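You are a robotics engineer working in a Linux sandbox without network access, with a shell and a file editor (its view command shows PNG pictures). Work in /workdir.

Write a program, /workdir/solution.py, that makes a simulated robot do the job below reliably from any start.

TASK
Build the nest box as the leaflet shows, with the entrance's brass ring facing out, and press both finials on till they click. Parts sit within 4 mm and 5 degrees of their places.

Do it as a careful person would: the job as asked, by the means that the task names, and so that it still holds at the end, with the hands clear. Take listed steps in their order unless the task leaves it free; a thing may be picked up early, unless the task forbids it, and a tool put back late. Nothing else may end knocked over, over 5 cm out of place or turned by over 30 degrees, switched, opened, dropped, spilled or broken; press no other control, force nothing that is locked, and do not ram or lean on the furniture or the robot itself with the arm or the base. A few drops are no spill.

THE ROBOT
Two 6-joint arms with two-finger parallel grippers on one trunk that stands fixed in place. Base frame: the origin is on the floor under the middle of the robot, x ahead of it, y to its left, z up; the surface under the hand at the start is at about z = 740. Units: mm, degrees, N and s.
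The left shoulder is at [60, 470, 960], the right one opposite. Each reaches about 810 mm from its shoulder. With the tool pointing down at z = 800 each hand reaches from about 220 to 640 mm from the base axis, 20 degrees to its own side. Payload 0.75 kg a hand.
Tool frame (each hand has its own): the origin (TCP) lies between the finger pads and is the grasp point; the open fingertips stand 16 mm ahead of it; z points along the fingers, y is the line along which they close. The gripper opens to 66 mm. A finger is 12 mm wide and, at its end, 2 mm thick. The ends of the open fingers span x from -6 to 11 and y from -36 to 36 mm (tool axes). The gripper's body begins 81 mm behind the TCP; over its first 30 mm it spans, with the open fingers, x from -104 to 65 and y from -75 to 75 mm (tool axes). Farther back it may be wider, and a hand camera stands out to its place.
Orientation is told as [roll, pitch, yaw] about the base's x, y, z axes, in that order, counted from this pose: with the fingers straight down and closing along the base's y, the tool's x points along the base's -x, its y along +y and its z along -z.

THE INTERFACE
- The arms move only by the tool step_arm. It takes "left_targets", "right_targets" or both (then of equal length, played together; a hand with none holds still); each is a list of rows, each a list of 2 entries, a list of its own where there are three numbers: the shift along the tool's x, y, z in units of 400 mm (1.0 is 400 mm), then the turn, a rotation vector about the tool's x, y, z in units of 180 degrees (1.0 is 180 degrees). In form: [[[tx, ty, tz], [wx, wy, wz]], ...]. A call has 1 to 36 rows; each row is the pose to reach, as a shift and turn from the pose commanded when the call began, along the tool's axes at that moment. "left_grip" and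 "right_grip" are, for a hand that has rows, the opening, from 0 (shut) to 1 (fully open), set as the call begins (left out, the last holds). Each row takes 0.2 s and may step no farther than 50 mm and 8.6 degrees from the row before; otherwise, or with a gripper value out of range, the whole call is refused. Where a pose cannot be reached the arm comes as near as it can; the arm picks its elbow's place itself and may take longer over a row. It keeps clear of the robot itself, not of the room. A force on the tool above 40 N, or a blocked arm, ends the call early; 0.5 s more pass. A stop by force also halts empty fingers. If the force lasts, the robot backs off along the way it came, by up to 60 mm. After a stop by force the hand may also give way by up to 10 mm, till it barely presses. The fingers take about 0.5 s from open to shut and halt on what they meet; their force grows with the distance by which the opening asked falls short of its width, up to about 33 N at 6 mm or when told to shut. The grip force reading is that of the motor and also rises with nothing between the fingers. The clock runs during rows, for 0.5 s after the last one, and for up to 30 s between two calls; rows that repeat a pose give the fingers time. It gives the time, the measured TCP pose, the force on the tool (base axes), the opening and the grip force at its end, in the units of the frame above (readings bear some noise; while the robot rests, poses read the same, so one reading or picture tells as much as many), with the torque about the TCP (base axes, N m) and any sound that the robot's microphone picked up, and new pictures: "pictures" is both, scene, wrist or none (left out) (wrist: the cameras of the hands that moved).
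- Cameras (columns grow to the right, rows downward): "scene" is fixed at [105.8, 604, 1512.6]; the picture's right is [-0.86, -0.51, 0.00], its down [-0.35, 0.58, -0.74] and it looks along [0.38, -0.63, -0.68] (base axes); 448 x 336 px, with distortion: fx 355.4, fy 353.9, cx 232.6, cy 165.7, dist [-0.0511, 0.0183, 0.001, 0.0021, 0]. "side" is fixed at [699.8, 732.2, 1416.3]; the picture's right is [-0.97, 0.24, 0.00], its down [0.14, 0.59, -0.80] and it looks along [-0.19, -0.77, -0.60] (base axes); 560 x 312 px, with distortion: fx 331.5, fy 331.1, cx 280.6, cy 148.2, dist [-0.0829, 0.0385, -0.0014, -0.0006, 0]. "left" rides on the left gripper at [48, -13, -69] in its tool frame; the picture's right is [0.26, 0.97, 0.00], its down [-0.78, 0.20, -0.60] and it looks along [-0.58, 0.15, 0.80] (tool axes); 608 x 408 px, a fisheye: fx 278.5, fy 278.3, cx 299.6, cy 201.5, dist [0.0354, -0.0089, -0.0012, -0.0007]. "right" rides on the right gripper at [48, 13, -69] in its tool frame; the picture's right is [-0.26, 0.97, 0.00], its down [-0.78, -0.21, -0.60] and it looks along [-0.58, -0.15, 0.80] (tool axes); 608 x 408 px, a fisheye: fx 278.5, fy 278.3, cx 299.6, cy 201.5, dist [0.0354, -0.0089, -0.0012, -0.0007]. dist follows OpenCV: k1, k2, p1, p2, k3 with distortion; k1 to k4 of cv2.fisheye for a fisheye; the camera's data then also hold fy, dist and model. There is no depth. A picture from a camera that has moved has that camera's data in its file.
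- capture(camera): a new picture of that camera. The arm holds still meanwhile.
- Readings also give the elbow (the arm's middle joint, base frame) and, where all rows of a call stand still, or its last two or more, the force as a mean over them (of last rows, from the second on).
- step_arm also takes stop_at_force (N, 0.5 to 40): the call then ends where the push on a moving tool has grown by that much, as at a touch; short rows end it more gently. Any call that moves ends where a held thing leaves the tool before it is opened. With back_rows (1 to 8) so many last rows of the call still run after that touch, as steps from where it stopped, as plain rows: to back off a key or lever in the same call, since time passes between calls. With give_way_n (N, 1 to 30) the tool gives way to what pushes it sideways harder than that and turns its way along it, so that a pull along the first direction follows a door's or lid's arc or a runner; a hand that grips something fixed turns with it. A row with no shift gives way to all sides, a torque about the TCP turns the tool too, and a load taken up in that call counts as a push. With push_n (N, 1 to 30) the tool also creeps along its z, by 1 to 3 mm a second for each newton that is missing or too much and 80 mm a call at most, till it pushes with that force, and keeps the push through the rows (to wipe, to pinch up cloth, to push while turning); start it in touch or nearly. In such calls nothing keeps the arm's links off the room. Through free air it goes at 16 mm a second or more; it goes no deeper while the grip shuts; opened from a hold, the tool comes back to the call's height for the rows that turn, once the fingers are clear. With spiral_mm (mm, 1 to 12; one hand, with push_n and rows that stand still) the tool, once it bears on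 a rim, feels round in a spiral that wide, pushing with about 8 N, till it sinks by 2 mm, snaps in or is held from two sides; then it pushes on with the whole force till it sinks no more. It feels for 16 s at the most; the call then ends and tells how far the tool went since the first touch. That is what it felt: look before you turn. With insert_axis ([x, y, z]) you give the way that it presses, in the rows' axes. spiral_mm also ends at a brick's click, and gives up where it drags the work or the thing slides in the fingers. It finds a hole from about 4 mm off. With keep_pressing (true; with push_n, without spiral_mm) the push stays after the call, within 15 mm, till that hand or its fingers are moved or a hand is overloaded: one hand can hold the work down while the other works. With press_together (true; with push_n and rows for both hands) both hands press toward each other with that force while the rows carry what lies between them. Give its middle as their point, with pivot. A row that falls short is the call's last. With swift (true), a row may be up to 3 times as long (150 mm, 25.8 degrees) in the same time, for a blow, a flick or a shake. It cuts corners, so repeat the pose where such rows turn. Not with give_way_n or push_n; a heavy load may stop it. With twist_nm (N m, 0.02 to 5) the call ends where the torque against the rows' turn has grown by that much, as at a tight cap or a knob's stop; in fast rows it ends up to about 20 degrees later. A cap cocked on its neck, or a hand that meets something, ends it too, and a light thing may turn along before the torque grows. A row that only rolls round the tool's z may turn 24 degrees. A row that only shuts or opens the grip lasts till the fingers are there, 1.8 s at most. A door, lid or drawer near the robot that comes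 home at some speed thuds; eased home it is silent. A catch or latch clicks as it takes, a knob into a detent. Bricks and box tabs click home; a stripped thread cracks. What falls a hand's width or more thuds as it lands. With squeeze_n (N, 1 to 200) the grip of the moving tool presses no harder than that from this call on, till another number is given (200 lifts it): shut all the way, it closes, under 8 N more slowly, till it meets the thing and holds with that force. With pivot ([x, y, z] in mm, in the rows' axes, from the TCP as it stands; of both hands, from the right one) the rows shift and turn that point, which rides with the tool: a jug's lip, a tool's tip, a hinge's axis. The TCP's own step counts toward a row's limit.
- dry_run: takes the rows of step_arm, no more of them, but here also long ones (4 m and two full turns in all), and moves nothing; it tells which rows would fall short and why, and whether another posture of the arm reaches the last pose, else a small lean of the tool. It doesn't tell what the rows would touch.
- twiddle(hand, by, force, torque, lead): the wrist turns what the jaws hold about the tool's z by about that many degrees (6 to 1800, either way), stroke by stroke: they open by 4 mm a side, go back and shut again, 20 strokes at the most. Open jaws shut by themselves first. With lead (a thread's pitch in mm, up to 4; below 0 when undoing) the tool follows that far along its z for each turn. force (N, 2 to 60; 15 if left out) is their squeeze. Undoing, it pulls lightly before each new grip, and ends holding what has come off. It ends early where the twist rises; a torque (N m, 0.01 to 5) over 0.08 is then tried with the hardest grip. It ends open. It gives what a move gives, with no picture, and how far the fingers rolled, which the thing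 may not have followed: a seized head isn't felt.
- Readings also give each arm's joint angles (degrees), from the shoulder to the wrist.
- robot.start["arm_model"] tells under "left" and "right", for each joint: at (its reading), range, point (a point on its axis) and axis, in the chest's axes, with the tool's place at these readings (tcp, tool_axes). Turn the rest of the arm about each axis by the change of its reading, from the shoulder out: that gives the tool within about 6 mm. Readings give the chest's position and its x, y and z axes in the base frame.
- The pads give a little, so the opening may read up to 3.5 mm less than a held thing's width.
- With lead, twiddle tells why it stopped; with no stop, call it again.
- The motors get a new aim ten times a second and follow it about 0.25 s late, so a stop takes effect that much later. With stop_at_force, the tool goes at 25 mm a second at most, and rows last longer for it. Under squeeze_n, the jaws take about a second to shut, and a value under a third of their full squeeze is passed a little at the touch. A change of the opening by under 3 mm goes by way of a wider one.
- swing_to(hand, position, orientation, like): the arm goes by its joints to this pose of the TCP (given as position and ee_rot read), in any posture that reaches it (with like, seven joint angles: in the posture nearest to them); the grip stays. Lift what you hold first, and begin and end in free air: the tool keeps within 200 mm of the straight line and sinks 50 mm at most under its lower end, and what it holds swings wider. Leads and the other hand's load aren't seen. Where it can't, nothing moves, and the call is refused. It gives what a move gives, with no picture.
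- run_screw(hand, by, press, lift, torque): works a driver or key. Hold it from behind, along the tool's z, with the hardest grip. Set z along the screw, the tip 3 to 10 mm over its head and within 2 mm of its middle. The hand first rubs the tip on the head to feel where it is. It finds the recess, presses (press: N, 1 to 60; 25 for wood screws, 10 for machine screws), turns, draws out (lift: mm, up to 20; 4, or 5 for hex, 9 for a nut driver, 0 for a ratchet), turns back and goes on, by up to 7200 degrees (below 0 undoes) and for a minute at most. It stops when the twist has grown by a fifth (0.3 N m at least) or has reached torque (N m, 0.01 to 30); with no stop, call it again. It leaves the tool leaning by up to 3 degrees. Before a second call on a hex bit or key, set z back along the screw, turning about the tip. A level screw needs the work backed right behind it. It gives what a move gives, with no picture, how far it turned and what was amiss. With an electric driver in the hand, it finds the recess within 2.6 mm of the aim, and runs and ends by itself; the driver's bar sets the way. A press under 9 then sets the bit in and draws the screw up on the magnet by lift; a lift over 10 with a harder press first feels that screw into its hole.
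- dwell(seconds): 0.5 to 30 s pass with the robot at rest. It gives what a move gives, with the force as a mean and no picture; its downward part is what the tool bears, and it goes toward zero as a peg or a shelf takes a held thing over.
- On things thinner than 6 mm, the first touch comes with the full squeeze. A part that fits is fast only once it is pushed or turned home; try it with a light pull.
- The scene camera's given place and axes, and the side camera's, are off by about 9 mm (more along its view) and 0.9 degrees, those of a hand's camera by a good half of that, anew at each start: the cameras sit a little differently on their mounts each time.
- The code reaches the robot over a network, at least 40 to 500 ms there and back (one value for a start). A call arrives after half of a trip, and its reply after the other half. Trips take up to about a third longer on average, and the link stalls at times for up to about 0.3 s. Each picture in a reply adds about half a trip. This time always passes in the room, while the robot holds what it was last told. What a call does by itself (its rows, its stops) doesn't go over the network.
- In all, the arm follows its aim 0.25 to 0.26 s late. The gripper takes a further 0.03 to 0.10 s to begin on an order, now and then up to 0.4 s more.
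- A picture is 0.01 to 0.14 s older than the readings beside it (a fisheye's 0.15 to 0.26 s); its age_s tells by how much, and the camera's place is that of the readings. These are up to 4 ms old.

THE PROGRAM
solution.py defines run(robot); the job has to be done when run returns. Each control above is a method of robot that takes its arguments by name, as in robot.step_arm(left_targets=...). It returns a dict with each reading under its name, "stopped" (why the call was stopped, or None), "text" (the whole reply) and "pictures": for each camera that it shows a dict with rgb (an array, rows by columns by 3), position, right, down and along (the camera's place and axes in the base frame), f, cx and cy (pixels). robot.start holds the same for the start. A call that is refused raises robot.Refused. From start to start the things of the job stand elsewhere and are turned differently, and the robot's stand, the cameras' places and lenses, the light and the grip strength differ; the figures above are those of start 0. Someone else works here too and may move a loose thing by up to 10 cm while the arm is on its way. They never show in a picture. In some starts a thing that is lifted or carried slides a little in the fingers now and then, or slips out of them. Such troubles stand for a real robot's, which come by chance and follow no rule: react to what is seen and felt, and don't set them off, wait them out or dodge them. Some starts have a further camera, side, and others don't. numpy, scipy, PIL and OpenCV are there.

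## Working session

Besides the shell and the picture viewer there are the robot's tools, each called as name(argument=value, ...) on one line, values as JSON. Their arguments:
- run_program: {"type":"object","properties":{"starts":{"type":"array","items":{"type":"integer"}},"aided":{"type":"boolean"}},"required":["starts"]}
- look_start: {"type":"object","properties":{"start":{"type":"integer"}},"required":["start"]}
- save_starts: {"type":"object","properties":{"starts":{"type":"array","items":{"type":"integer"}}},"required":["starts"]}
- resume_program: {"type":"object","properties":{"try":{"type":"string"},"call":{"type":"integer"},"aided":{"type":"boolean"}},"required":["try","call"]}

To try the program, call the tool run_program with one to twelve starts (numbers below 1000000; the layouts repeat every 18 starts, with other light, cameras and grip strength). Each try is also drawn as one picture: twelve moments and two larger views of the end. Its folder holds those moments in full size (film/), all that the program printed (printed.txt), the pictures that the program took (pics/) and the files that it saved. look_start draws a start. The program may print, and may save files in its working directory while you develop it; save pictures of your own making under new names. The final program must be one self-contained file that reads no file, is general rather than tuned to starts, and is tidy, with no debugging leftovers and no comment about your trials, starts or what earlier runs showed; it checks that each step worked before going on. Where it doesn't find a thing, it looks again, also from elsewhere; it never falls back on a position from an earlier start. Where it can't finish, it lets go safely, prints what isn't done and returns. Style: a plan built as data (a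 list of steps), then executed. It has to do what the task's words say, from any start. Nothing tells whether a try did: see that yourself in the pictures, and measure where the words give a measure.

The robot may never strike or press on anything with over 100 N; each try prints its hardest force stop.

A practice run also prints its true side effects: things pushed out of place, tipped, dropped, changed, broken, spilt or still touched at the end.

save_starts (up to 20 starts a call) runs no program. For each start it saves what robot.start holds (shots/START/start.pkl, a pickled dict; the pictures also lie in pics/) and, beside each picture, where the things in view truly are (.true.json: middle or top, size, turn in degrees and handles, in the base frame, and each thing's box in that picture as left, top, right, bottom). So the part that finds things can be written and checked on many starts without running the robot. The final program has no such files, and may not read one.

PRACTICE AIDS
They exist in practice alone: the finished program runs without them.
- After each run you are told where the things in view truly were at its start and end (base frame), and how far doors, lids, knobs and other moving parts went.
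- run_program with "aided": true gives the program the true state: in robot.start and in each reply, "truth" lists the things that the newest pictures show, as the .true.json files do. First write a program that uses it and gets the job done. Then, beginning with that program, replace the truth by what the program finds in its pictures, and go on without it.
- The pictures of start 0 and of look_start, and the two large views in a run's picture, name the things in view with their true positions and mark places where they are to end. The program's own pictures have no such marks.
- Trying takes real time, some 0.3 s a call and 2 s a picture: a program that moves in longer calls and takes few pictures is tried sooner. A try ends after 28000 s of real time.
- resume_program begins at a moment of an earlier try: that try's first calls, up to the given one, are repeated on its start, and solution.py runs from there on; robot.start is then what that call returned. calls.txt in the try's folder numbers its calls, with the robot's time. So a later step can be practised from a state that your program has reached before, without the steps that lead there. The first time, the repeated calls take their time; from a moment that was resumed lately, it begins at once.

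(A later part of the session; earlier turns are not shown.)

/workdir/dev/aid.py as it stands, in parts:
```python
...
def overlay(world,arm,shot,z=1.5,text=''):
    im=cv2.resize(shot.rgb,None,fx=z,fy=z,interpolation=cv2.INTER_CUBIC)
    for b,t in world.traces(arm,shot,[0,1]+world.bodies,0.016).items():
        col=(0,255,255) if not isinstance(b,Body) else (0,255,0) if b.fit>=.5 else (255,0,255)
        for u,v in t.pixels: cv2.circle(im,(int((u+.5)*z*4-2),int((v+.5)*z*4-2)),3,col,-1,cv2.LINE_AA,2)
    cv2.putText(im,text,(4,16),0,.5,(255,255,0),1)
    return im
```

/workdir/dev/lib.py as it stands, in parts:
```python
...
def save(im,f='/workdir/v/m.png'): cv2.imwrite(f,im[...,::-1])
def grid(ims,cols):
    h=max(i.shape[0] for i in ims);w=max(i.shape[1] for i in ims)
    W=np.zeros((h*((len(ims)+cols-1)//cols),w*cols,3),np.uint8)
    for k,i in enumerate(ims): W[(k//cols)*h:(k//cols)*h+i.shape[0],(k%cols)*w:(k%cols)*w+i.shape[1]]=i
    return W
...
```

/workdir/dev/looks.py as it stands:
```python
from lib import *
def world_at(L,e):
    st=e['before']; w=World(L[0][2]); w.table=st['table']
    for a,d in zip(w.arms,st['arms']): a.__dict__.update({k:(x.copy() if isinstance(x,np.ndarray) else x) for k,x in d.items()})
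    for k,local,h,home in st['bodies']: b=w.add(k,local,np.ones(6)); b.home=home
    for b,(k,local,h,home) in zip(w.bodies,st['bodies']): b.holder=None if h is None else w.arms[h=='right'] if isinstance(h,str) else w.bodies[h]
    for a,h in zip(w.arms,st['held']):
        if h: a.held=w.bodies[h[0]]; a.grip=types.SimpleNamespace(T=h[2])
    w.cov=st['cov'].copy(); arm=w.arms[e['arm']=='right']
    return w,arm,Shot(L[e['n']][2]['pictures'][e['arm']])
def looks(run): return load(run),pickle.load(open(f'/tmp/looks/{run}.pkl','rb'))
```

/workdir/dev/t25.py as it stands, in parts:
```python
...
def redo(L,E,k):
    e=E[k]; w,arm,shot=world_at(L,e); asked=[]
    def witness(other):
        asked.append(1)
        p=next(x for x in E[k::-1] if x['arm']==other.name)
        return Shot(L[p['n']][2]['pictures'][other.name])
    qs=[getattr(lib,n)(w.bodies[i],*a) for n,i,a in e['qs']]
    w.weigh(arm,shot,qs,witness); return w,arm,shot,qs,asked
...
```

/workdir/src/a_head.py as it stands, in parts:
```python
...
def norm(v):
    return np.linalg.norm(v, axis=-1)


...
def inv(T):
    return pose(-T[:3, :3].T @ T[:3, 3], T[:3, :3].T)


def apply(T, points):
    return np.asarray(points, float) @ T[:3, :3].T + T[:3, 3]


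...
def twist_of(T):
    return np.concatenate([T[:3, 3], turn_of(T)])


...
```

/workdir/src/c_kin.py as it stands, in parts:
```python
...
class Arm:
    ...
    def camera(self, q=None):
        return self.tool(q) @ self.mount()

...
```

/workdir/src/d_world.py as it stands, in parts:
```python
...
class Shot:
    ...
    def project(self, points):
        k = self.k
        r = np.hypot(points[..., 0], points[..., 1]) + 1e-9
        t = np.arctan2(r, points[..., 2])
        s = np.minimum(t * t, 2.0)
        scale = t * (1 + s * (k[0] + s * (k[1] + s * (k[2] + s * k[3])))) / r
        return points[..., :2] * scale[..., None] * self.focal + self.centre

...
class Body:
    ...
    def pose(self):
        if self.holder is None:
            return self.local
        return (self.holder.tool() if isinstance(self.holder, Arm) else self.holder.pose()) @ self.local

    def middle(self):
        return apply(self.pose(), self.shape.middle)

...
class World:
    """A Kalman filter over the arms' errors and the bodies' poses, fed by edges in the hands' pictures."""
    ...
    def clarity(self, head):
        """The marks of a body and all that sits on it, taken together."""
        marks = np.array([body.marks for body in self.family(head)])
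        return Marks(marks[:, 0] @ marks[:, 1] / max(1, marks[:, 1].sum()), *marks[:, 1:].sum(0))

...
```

```bash
cat /tmp/a.txt /tmp/b.txt | cut -c1-380 | sed 's/  */ /g'
```

```text
71 97 take post fit 0.59 old 0.64 new [-0. -0. 0. -0. 0. -0.] old [-0. -0. 0. -0. 0. -0.] dz -0.1 tilt 0.2/0
71 102 hold_look post fit 0.52 old 0.57 new [-0.6 0.1 1. 0.7 0.5 0.8] old [-0.5 0. 0.9 0.6 0.5 0.7] dz -0.8 tilt 1.0/1
71 105 hold_look post fit 0.52 old 0.61 new [-0.1 0. 0.1 -0. -0. 0.1] old [ 0. -0. 0. -0.2 -0. -0.3] dz 0.5 tilt 0.9/1
71 241 watch entrance fit 0.91 old 0.91 new [ 0.1 -0. -0.5 0.1 -0.3 -0. ] old [ 2. 0.1 -1.3 0.6 -2.8 0.3] dz 0.5 tilt 16.1/16
71 553 watch entrance fit 0.87 old 0.88 W new [0.3 0. 5.8 0. 2.1 0.3] old [ 0.3 -0. 5.9 0. 2.1 0.3] dz 0.4 tilt 16.1/17
71 618 hold_look entrance fit 0.77 old 0.89 new [-1.5 0. -0.7 0.1 2.1 -0.4] old [ 1.7 -0.1 -1.3 -0.4 0.8 -0.1] dz -0.5 tilt 2.4/0
019_start71 {'take': [0.89, 0.9], 'hold_look': [0.84, 0.85], 'lower': [0.98, 0.97], 'drag': [0.95, 0.95], 'watch': [0.92, 0.92], 'stays': [0.84, 0.86]} [[0, -28, -51, -24], [0, -17, -33, -16], [-100, -59, 0, -42], [0, -57, -103, -46]]
50 195 watch wall fit 0.67 old 0.99 W new [-0.7 0.1 -0.3 0.1 2.5 -0.5] old [-3.8 0.2 4.1 0.8 2.9 -0.4] dz 5.5 tilt 15.8/16
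50 206 watch wall fit 0.50 old 0.85 new [-1.1 0. 1.9 0. -0.4 0. ] old [-6.2 0.1 -5.8 1.1 -1. 0.1] dz -2.8 tilt 0.1/1
50 396 watch roof fit 0.99 old 0.99 W new [-0.1 0. 6.5 0.4 -0.4 0.1] old [-0.2 0. 6.5 0.4 -0.4 0. ] dz -0.5 tilt 44.3/135
50 493 hold_look finial fit 0.59 old 0.61 new [-0.5 -0. 0.4 0.4 -1. -0.3] old [-0.5 -0. 0.2 0.7 -1. -0.3] dz -212.5 tilt 0.8/0
019_start50 {'take': [0.89, 0.87], 'hold_look': [0.88, 0.86], 'lower': [0.88, 0.83], 'drag': [0.98, 0.98], 'watch': [0.91, 0.93], 'stays': [0.89, 0.88]} [[0, -17, -37, -20], [0, -30, -40, -10], [0, -62, -70, -8], [0, -34, -94, -60]]
60 151 watch post fit 0.92 old 0.99 new [ 0.4 -0. -0.1 -0.1 0.9 0.2] old [ 0.7 -0.1 0.1 0.1 2.1 2.2] dz 0.3 tilt 0.9/1
60 219 hold_look wall fit 0.68 old 0.78 new [ 0.7 -0.2 0.5 0.6 -1.7 0.4] old [ 0.4 -0.2 0.3 0.8 0.1 -0. ] dz -1.2 tilt 1.9/0
60 507 watch ridge fit 0.88 old 0.96 W new [ 1.2 -0.1 -0.8 0.3 0. 0.7] old [-2.2 0.2 7.5 1. 0. 0.4] dz -0.0 tilt 0.8/179
60 550 watch finial fit 0.54 old 0.77 W new [-0. -0. 0.3 0.1 1. -0. ] old [ 0. 0. -0.6 0.2 6.1 -0.1] dz 0.7 tilt 1.6/2
019_start60 {'take': [0.87, 0.83], 'hold_look': [0.86, 0.84], 'lower': [0.91, 0.85], 'drag': [0.93, 0.93], 'watch': [0.91, 0.93], 'stays': [0.86, 0.84], 'inspect': [0.95, 0.77]} [[0, -13, -21, -8], [0, -38, -60, -23], [0, -39, -85, -46], [0, -47, -106, -59]]
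62 28 hold_look finial fit 0.56 old 0.59 new [-0.8 -0.1 0.7 -0.5 -0.9 0. ] old [-0.8 -0.1 0.8 -0.6 -0.7 0.3] dz 33.3 tilt 0.7/0
62 525 watch ridge fit 0.68 old 0.85 new [-1.1 0.1 1.5 0.5 -2.3 -0.8] old [-0.3 0.1 0.2 0.5 -0. -0. ] dz -2.8 tilt 1.9/0
62 547 watch finial fit 0.00 old 0.00 new [-0. -0. -0. -0. 0. -0.] old [-0. 0. -0. -0. 0. -0.] dz 252.8 tilt 0.5/0
019_start62 {'take': [0.91, 0.9], 'hold_look': [0.89, 0.88], 'lower': [0.87, 0.88], 'drag': [0.98, 0.98], 'watch': [0.84, 0.85], 'stays': [0.88, 0.87]} [[0, -59, -123, -64], [0, -58, -119, -62], [-12, -72, -60, 0], [0, -52, -114, -61]]
66 23 take finial fit 0.00 old 0.00 new [ 0. -0. -0. 0. 0. 0.] old [ 0. -0. -0. 0. 0. 0.] dz 0.5 tilt 0.0/0
66 40 hold_look finial fit 0.58 old 0.65 new [ 0.5 -0. 0. 0.1 -0.6 -0.1] old [ 0.7 -0.1 -0.2 -0. -0.8 -0.2] dz 39.3 tilt 1.3/0
66 155 watch post fit 0.98 old 0.84 W new [ 2.4 -0.1 2.9 0.1 2.6 1.7] old [0.1 0. 0.3 0.2 0.3 0. ] dz -2.9 tilt 2.8/0
66 287 watch wall fit 0.52 old 0.54 new [-0. -0. 0.4 -0.1 -0.2 0.1] old [-0.1 -0. 0.4 -0.1 -0.2 0. ] dz 0.3 tilt 15.6/16
66 338 take perch fit 0.53 old 0.85 new [-0.1 0.2 -0. 0. 0. -0. ] old [ 9.1 -12.8 0. 0. 0. 1.2] dz 0.6 tilt 0.0/90
66 480 take roof fit 0.68 old 0.91 new [-1.7 -0. 0.5 -0. 0.3 0.1] old [ 4.9 -0.1 -12.2 -0.6 -0.2 0.2] dz -0.4 tilt 89.7/1
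66 489 hold_look roof fit 0.72 old 0.99 new [ 1.2 0.4 -2.5 -0.2 -1.1 -0. ] old [ 4.5 -0.1 -7.6 -0.3 1.9 -0.3] dz -5.2 tilt 135.6/46
019_start66 {'take': [0.81, 0.81], 'hold_look': [0.84, 0.83], 'lower': [0.77, 0.76], 'drag': [1.0, 1.0], 'watch': [0.86, 0.86], 'stays': [0.88, 0.85]} [[0, -11, -22, -11], [0, -42, -46, -5], [0, -8, -56, -47], [0, -49, -106, -56]]
63 280 watch entrance fit 0.87 old 0.67 new [ 0. 0. 0.1 -0.1 0.1 -0.1] old [-1.4 0.2 26.5 1.2 0.5 0.5] dz -0.3 tilt 15.7/16
63 289 watch entrance fit 0.91 old 0.77 W new [ 0. -0. -0. -0.1 0.1 -0.1] old [-14.1 -0.2 23.7 -0.5 -0.8 0.5] dz 0.1 tilt 15.9/16
019_start63 {'take': [0.91, 0.89], 'hold_look': [0.92, 0.91], 'lower': [0.87, 0.9], 'drag': [0.99, 0.99], 'watch': [0.91, 0.9], 'stays': [0.92, 0.91]} [[0, -14, -45, -31], [0, -66, -98, -32], [0, -18, -50, -32], [0, -45, -97, -52]]
61 270 watch wall fit 0.76 old 0.86 new [ 0.8 -0. -0.5 0. 2.2 0.5] old [ 0.7 -0.2 -0.8 -1.6 2.2 0.6] dz 0.0 tilt 1.8/0
61 308 hold_look perch fit 0.81 old 0.72 new [-0.3 0.1 -0.4 -0.2 1.5 0.1] old [-0.6 -0.1 1.1 -0.2 -1.4 -0.6] dz -0.4 tilt 1.7/90
61 431 hold_look ridge fit 0.79 old 0.81 new [-0.7 0.1 0.1 0.1 0. -0.5] old [-0.3 -0.2 5.6 -1.3 8.7 -0.3] dz -0.4 tilt 0.6/1
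61 435 hold_look ridge fit 0.86 old 0.77 new [ 0.1 0.1 -5. 1.4 -9.5 0.8] old [ 0.7 0.2 -0.7 1.4 0.4 0.4] dz 1.7 tilt 8.9/8
61 437 take ridge fit 0.89 old 0.60 W new [-0.7 0.1 -5.2 -0.1 -8. -0.9] old [-2. -0. -3.9 -0.2 -8.3 -0.3] dz 0.1 tilt 7.3/7
61 440 hold_look ridge fit 0.83 old 0.76 new [ 0.6 -0.1 1.1 -0.9 1.3 0.5] old [ 1.7 -0.4 3.1 -1.4 7.4 0.4] dz -2.3 tilt 1.8/0
61 454 hold_look ridge fit 0.75 old 0.78 new [-1.3 -0.2 0.8 -0.2 -0.7 0.6] old [-0.6 -0.4 5. -1.3 8.1 -0.1] dz 0.6 tilt 0.8/0
61 457 hold_look ridge fit 0.80 old 0.79 new [ 0.2 0.5 -4.3 1.4 -8.3 -0.8] old [ 0.3 0.3 -0.1 2.4 0.4 0.2] dz 0.0 tilt 8.0/8
61 459 take ridge fit 0.91 old 0.73 W new [-1. 0.3 -4.5 -1. -7.3 -1.5] old [-0.8 -0.1 -4.4 -1.1 -7.3 -1.4] dz 0.4 tilt 7.0/7
61 462 hold_look ridge fit 0.77 old 0.77 new [-0.4 0.1 2.8 -0.8 2.7 1. ] old [ 0.6 -0.3 3.9 -1. 6.5 1.3] dz -4.4 tilt 3.1/1
61 476 hold_look ridge fit 0.75 old 0.81 new [-0.9 -0. -0.1 0.2 0.1 -0.6] old [-1.7 -0.4 6.3 -0.3 8.3 1.6] dz 0.3 tilt 0.7/0
61 479 hold_look ridge fit 0.83 old 0.76 new [ 1.7 0.3 -6. 0.4 -8.3 -1.9] old [ 1.6 0.1 -1.9 2.4 0.4 -0.6] dz 0.6 tilt 8.0/8
61 481 take ridge fit 0.85 old 0.70 W new [-2.5 0.5 -4.4 -3.5 -1.9 -1.5] old [-2.3 -0.4 -4.5 -4. -1.8 -0.9] dz 1.1 tilt 2.8/2
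61 494 watch ridge fit 0.75 old 0.56 new [-0.4 0. -0.2 0. 0.3 -0. ] old [ 6.4 0. 6. -0.1 0.1 -1.1] dz 0.3 tilt 0.5/1
61 514 stays ridge fit 0.90 old 0.46 new [-4.5 -4.2 -3.5 -0.9 1. -0.6] old [ 0. 0.3 -0.1 -0. 0. -0.1] dz -0.2 tilt 0.7/0
019_start61 {'take': [0.9, 0.85], 'hold_look': [0.87, 0.86], 'lower': [0.9, 0.84], 'drag': [0.98, 0.98], 'watch': [0.91, 0.91], 'stays': [0.89, 0.88]} [[0, -19, -31, -12], [-7, -43, -36, 0], [-43, -104, -62, 0], [0, -64, -118, -54]]
69 215 hold_look wall fit 0.87 old 0.88 new [ 2. -0.2 -0.7 0.1 -0.2 0.1] old [ 2.7 -0.1 -0.4 0.1 0.8 -0.1] dz -0.5 tilt 0.4/1
69 463 stays ridge fit 0.55 old 0.59 new [-2.4 4. -0.7 0.8 0.7 -0.1] old [ 1.7 3.4 -1.5 0.7 -0.4 -0.2] dz 2.7 tilt 0.5/0
69 477 watch finial fit 0.79 old 0.80 W new [ 0.3 0. -0.6 0.2 0.6 -0.1] old [ 0.3 0. -0.6 0.2 0.7 -0.1] dz 0.8 tilt 1.3/2
69 499 watch finial fit 0.78 old 0.92 W new [-0.6 -0.1 0.9 -0.1 2. 0. ] old [-1.6 -0.1 0.9 -0. 4.6 -0. ] dz 11.7 tilt 2.2/0
019_start69 {'take': [0.91, 0.89], 'hold_look': [0.89, 0.88], 'lower': [0.91, 0.9], 'drag': [0.98, 0.98], 'watch': [0.92, 0.93], 'stays': [0.88, 0.89]} [[0, -16, -27, -11], [-23, -66, -43, 0], [-45, 0, -57, -102], [0, -63, -125, -62]]
```

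```bash
cd /workdir/dev; cat > t28.py <<'E'
from t25 import *
import lib
merit=World.merit
def m2(w,b,prior):
    v=merit(w,b,prior); c=w.clarity(b); print('   merit %.1f surplus %.1f fit %.2f sought %.1f'%(v,c.surplus,c.fit,c.sought),twist_of(b.local@inv(B[w.bodies.index(b)][1]))); return v
World.merit=m2
ims=[]
for a in sys.argv[1:]:
    run,n=a.split(':'); n=int(n); L,E=looks(run if '_' in run else '019_start'+run)
    k=[e['n'] for e in E].index(n); e=E[k]; B=e['before']['bodies']; print(a,e['qs'])
    w,arm,shot,qs,_=redo(L,E,k); b=qs[0].body
    ims.append(overlay(w,arm,shot,1.3,'%s kept %.2f %.1f/%.1f'%(a,b.fit,b.marks.found,b.marks.sought)))
save(grid(ims,2))
E
python t28.py 66:338 66:480 66:489 50:195 50:206 66:155 | sed 's/  */ /g'
```

```text
66:338 [('shoved', 20, ([5],))]
 merit 7.4 surplus 7.4 fit 0.53 sought 26.4 [-0.1 0.2 -0. 0. 0. -0. ]
 merit 8.1 surplus 8.1 fit 0.55 sought 26.4 [-0.2 0.3 -0. 0. 0. -0. ]
 merit 11.9 surplus 11.9 fit 0.76 sought 26.4 [ 8.9 -12.2 0. 0. 0. 1.2]
66:480 [('slid', 13, ())]
 merit 6.1 surplus 6.1 fit 0.68 sought 13.9 [-1.7 -0. 0.5 -0. 0.3 0.1]
 merit 6.1 surplus 6.1 fit 0.68 sought 13.9 [-1.8 -0. 0.5 -0. 0.4 0.1]
 merit 8.9 surplus 8.9 fit 0.92 sought 17.2 [ 3.8 0.1 -11.6 -0.5 1.1 0.2]
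 merit 7.9 surplus 7.9 fit 0.86 sought 15.7 [-0.3 0.1 -5.2 -0.2 2.9 0.4]
 merit 5.4 surplus 5.4 fit 0.80 sought 11.6 [-5.9 0.2 4.8 0.4 4.4 0.4]
 merit 2.5 surplus 4.1 fit 0.56 sought 14.0 [-10.6 0.3 13.6 0.8 1.6 0.1]
 merit 3.6 surplus 6.0 fit 0.78 sought 12.2 [-9. 0.4 21.4 1.1 -5.1 -0.5]
 merit 5.5 surplus 5.5 fit 0.80 sought 11.5 [-5.3 0.2 2.2 0.3 6.5 0.6]
 merit 8.4 surplus 8.4 fit 0.94 sought 15.8 [-18.8 0.1 -4.1 -0.4 1.6 0.2]
 merit 8.0 surplus 8.0 fit 0.94 sought 15.5 [-24.8 0.1 -1.2 -0.4 3.6 0.3]
 merit 8.9 surplus 8.9 fit 0.91 sought 17.8 [ 3.9 -0.2 -11.6 -0.7 0.9 0.3]
66:489 [('slid', 13, ()), ('shoved', 0, ())]
 merit 8.5 surplus 8.5 fit 0.72 sought 18.1 [ 1.2 0.4 -2.5 -0.2 -1.1 -0. ]
 merit 8.7 surplus 8.7 fit 0.73 sought 18.2 [ 1.3 0.4 -2.7 -0.2 -1. -0. ]
 merit 11.7 surplus 11.7 fit 0.99 sought 18.2 [ 2.7 -0. -7.7 -0.3 2.5 -0.4]
 merit 11.5 surplus 11.5 fit 0.99 sought 18.2 [ 3.1 0. -7.4 -0.3 2.1 -0.3]
 merit 6.4 surplus 11.4 fit 0.98 sought 18.2 [ 3.4 0.1 -7. -0.3 1.8 -0.3]
 merit -2.0 surplus 12.0 fit 0.99 sought 18.6 [ 3.9 0.1 -6.4 -0.2 1.1 -0.1]
 merit 11.7 surplus 11.7 fit 0.99 sought 18.2 [ 4.4 -0. -7.6 -0.3 1.8 -0.3]
 merit 49.0 surplus 49.0 fit 0.77 sought 103.7 [ 0. 0.3 0. -0. 0. -0. ]
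50:195 [('slid', 8, (0.85,)), ('shoved', 0, ())]
 merit 4.3 surplus 4.3 fit 0.67 sought 18.2 [-0.7 0.1 -0.3 0.1 2.5 -0.5]
 merit 4.8 surplus 4.8 fit 0.68 sought 18.2 [-0.7 0.1 -0.3 0.1 2.5 -0.5]
 merit 9.9 surplus 11.9 fit 0.97 sought 17.7 [-3.6 0. 3.6 0.5 2.9 -0.2]
 merit 12.1 surplus 12.1 fit 0.98 sought 17.7 [-3.6 0. 3.8 0.5 2.8 -0.2]
 merit 12.2 surplus 12.2 fit 0.99 sought 17.7 [-3.6 0.1 4. 0.5 2.8 -0.4]
 merit 6.8 surplus 12.2 fit 0.99 sought 17.7 [-3.7 0.1 4.2 0.6 2.8 -0.5]
 merit 1.3 surplus 6.5 fit 0.77 sought 17.3 [-16. 0.1 23.7 0.3 2.5 -0.8]
 merit 12.3 surplus 12.3 fit 1.00 sought 17.7 [-3.7 0.1 4. 0.6 2.8 -0.4]
 merit 7.8 surplus 12.2 fit 0.99 sought 17.7 [-3.9 0.1 4.2 0.6 2.8 -0.6]
 merit 5.1 surplus 5.1 fit 0.80 sought 15.0 [-17.8 0. 25.9 0.3 2.7 -0.4]
 merit 12.3 surplus 12.3 fit 1.00 sought 17.7 [-3.7 0.2 3.9 0.7 2.9 -0.4]
 merit 76.2 surplus 76.2 fit 0.93 sought 127.1 [-0.1 0.1 0. 0. 0. 0. ]
50:206 [('slid', 8, (0.6,)), ('shoved', 0, ())]
 merit 0.2 surplus 0.2 fit 0.50 sought 1.2 [-1.1 0. 1.9 0. -0.4 0. ]
 merit 2.4 surplus 2.4 fit 0.49 sought 7.4 [-0. 0. -0. -0. 0. -0.]
 merit 2.1 surplus 2.1 fit 0.79 sought 3.6 [-0.1 -0. 1. -0.2 1.5 -0.1]
 merit 0.6 surplus 0.6 fit 0.64 sought 1.6 [ 3. -0. 3.2 0. 1.1 -0.1]
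 merit 0.5 surplus 0.5 fit 0.68 sought 2.0 [ 2.4 -0.1 6.7 -0.2 -0.3 0. ]
 merit 1.3 surplus 3.2 fit 0.81 sought 8.5 [ 3. -0.1 11.4 -0.3 -0.2 0.2]
 merit 0.3 surplus 0.3 fit 0.57 sought 1.0 [-1.2 -0. 3.3 -0. 1.2 -0. ]
 merit 1.2 surplus 1.2 fit 0.68 sought 2.4 [ 0.8 -0.3 2.1 -2.9 1.1 -1.4]
 merit 60.9 surplus 60.9 fit 0.88 sought 108.1 [ 0. -0.1 0. -0. 0. 0. ]
66:155 [('slid', 5, (0.85,)), ('shoved', 0, ())]
 merit 6.7 surplus 6.7 fit 0.79 sought 12.1 [0.1 0. 0.3 0.2 0.3 0. ]
 merit 6.4 surplus 6.4 fit 0.77 sought 12.0 [0.1 0. 0.3 0.2 0.3 0. ]
 merit 6.8 surplus 7.9 fit 0.89 sought 12.6 [ 1.6 -0.2 2.1 -0. 2.1 0.6]
 merit 8.4 surplus 8.4 fit 0.90 sought 13.1 [ 0.9 -0.2 2.8 -0.1 3.1 0.6]
 merit 8.5 surplus 8.5 fit 0.90 sought 13.3 [ 0.3 -0.2 3.7 -0.2 4.3 0.6]
 merit 2.4 surplus 7.9 fit 0.86 sought 13.0 [-1. -0.2 5.3 -0.4 6.5 0.6]
 merit 11.5 surplus 11.5 fit 0.98 sought 16.8 [ 2.4 -0.1 2.9 0.1 2.6 1.7]
 merit 51.7 surplus 51.7 fit 0.78 sought 104.0 [-0. -0. -0. 0. -0. 0.]
```

View /workdir/v/m.png

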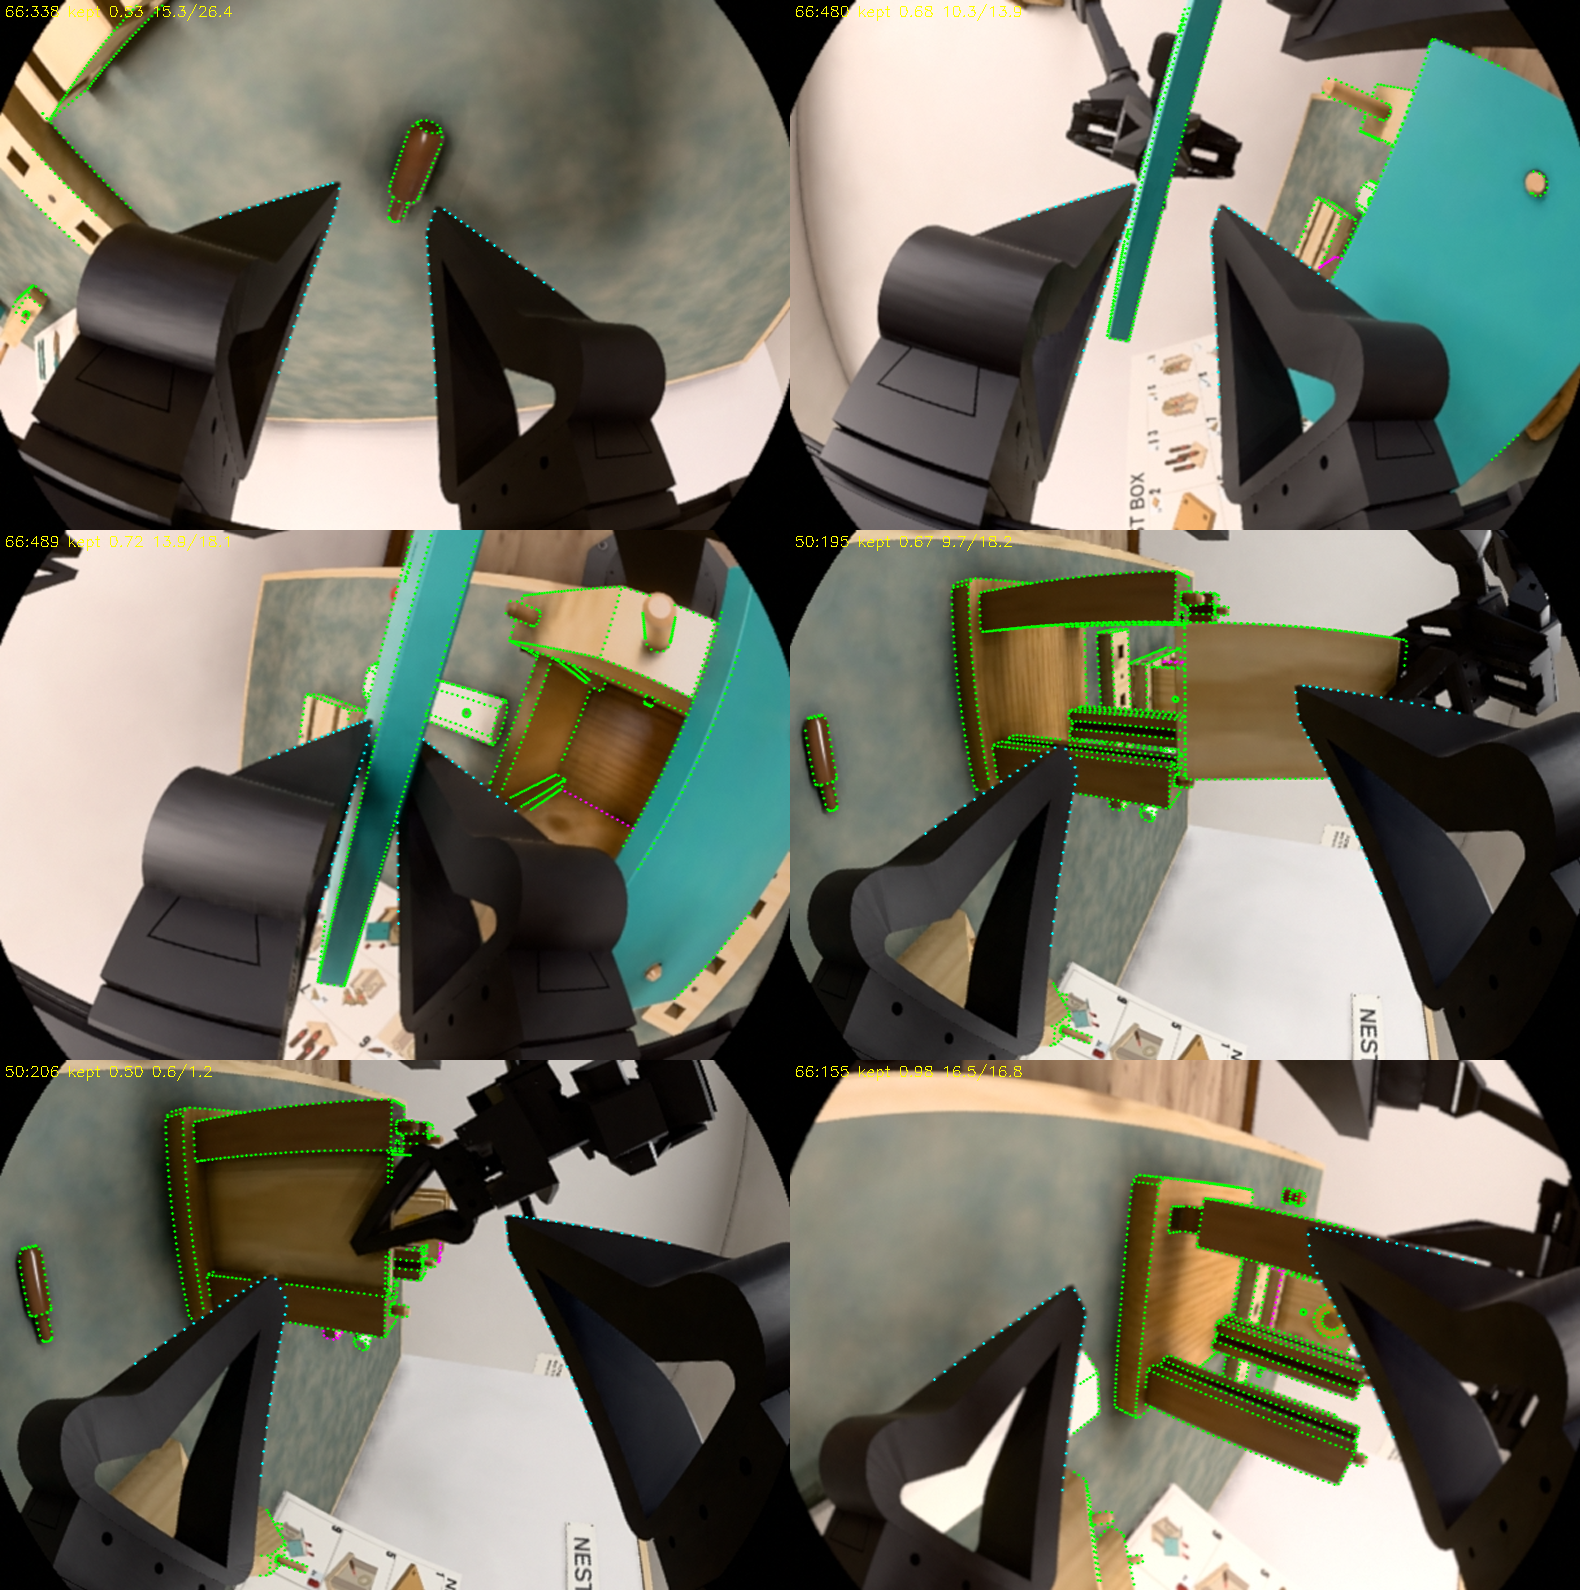

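```bash
cd /workdir/dev; cat > t29.py <<'E'
"""gain of the best guess in every look"""
from t25 import *
merit=World.merit; log=[]
def m2(w,b,prior):
    v=merit(w,b,prior); c=w.clarity(b); log.append((b,v,c.fit,c.sought,b.local.copy(),b.middle())); return v
World.merit=m2
for run in sys.argv[1:]:
    L,E=looks(run)
    for k,e in enumerate(E):
        if not e['qs']: continue
        log.clear(); w,arm,shot,qs,_=redo(L,E,k)
        for q,(name,i,_) in zip(qs,e['qs']):
            l=[x for x in log if x[0] is q.body][1:]
            if len(l)<2: continue
            best=max(l[1:],key=lambda x:x[1]); b=q.body; gain=best[1]-l[0][1]; d=norm(apply(best[4],b.shape.corners)-apply(l[0][4],b.shape.corners)).max()
            tr=[t for t in L[e['n']][2].get('truth',[]) if b.kind[:4] in t['name']]; z=min(tr,key=lambda t:norm(b.middle()-t['centre']))['centre'][2] if tr else 0
            if gain>1 and d>2: print(run[9:],e['n'],e['why'][0],name,b.kind,'gain %.1f sought %.0f d %.1f fit %.2f>%.2f dz %.1f>%.1f'%(gain,l[0][3],d,l[0][2],best[2],l[0][5][2]-z,best[5][2]-z),flush=True)
E
(nohup python t29.py 019_start71 019_start50 019_start60 019_start62 019_start66 019_start63 019_start61 019_start69 > /tmp/a.txt 2>&1 &)
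cat > t30.py <<'E'
from t25 import *
ims=[]
for run in ('019_start71','019_start62','019_start61','019_start69'):
    L,E=looks(run)
    for k,e in enumerate(E):
        if e['why'][0]=='take' and len(e['qs'])==2 and e['before']['bodies'][e['qs'][1][1]][0]=='post':
            w,arm,shot=world_at(L,e); b=w.bodies[e['qs'][1][1]]; c=shot.project(apply(inv(arm.camera())@b.pose(),[0,0,115])).astype(int)
            im=np.pad(shot.rgb,((100,100),(100,100),(0,0)))[c[1]:c[1]+200,c[0]:c[0]+200]; ims.append(cv2.resize(((im/255.)**.6*255).astype(np.uint8),None,fx=2,fy=2,interpolation=cv2.INTER_CUBIC))
save(grid(ims,4))
E
python t30.py
```

```text
(no output)
```

View /workdir/v/m.png

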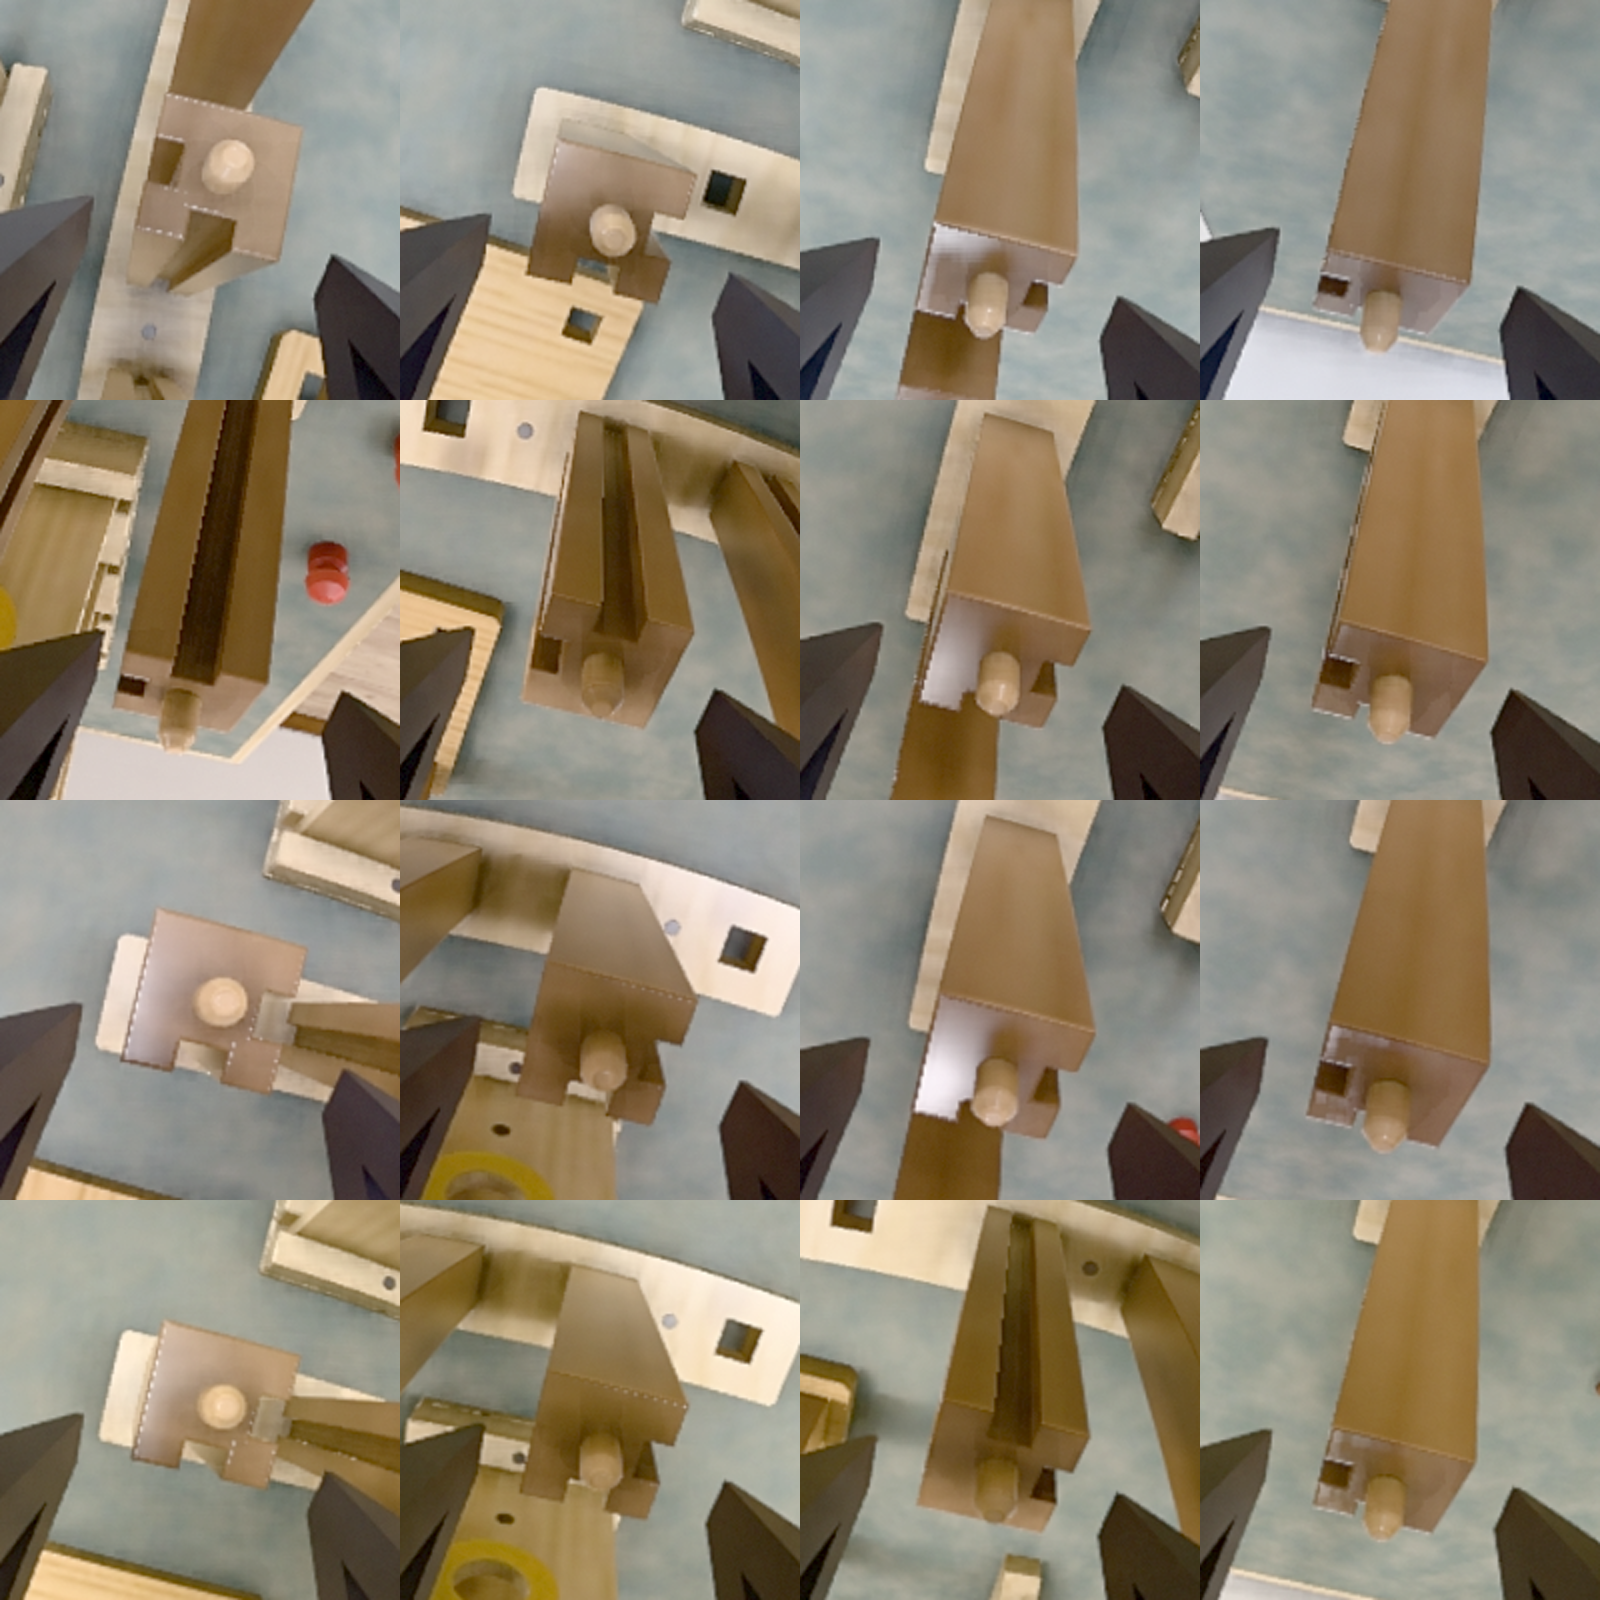

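```bash
cd /workdir; ls; ls src dev bak; wc -l src/*.py; tail -5 /tmp/a.txt; ps aux | grep python | head
```

```text
__pycache__
bak
dev
layouts.txt
pics
runs
shots
solution.py
src
start0
v
bak:
src17
src18
src19

dev:
a1.py
a2.py
a3.py
a4.py
a5.py
aid.py
allfake.sh
b3.pkl
b3b.pkl
base.py
bundle.py
c1.py
c2.py
c3.py
c4.py
c5.py
c6.py
c7.py
c8.py
cams3.pkl
dbg.py
e1.py
e10.py
e2.py
e3.py
e4.py
e5.py
e6.py
e7.py
e8.py
e9.py
expl.py
f1.py
f2.py
f3.py
fake.py
fing.pkl
fit0.py
found0.pkl
found1.pkl
found10.pkl
found12.pkl
found13.pkl
found16.pkl
found2.pkl
found3.pkl
found4.pkl
found5.pkl
found7.pkl
found8.pkl
kin0.py
lib.py
looks.py
mk.sh
mont.py
off.py
pshapes.py
r.py
replay.py
shape.py
sum.sh
t1.py
t10.py
t11.py
t12.py
t13.py
t14.py
t15.py
t16.py
t17.py
t18.py
t19.py
t2.py
t20.py
t21.py
t22.py
t23.py
t24.py
t25.py
t26.py
t27.py
t28.py
t29.py
t3.py
t30.py
t4.py
t5.py
t6.py
t7.py
t8.py
t9.py
tri.py
truths.pkl

src:
a_head.py
b_shape.py
c_kin.py
d_world.py
e_find.py
f_paths.py
g_drive.py
h_scout.py
i_grips.py
j_skills.py
k_plan.py
   112 src/a_head.py
   224 src/b_shape.py
   141 src/c_kin.py
   486 src/d_world.py
   192 src/e_find.py
   122 src/f_paths.py
   139 src/g_drive.py
   227 src/h_scout.py
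   305 src/i_grips.py
   509 src/j_skills.py
    48 src/k_plan.py
  2505 total
agent     8529  0.0  0.0   4320  2640 ?        S    03:51   0:00 grep python
```

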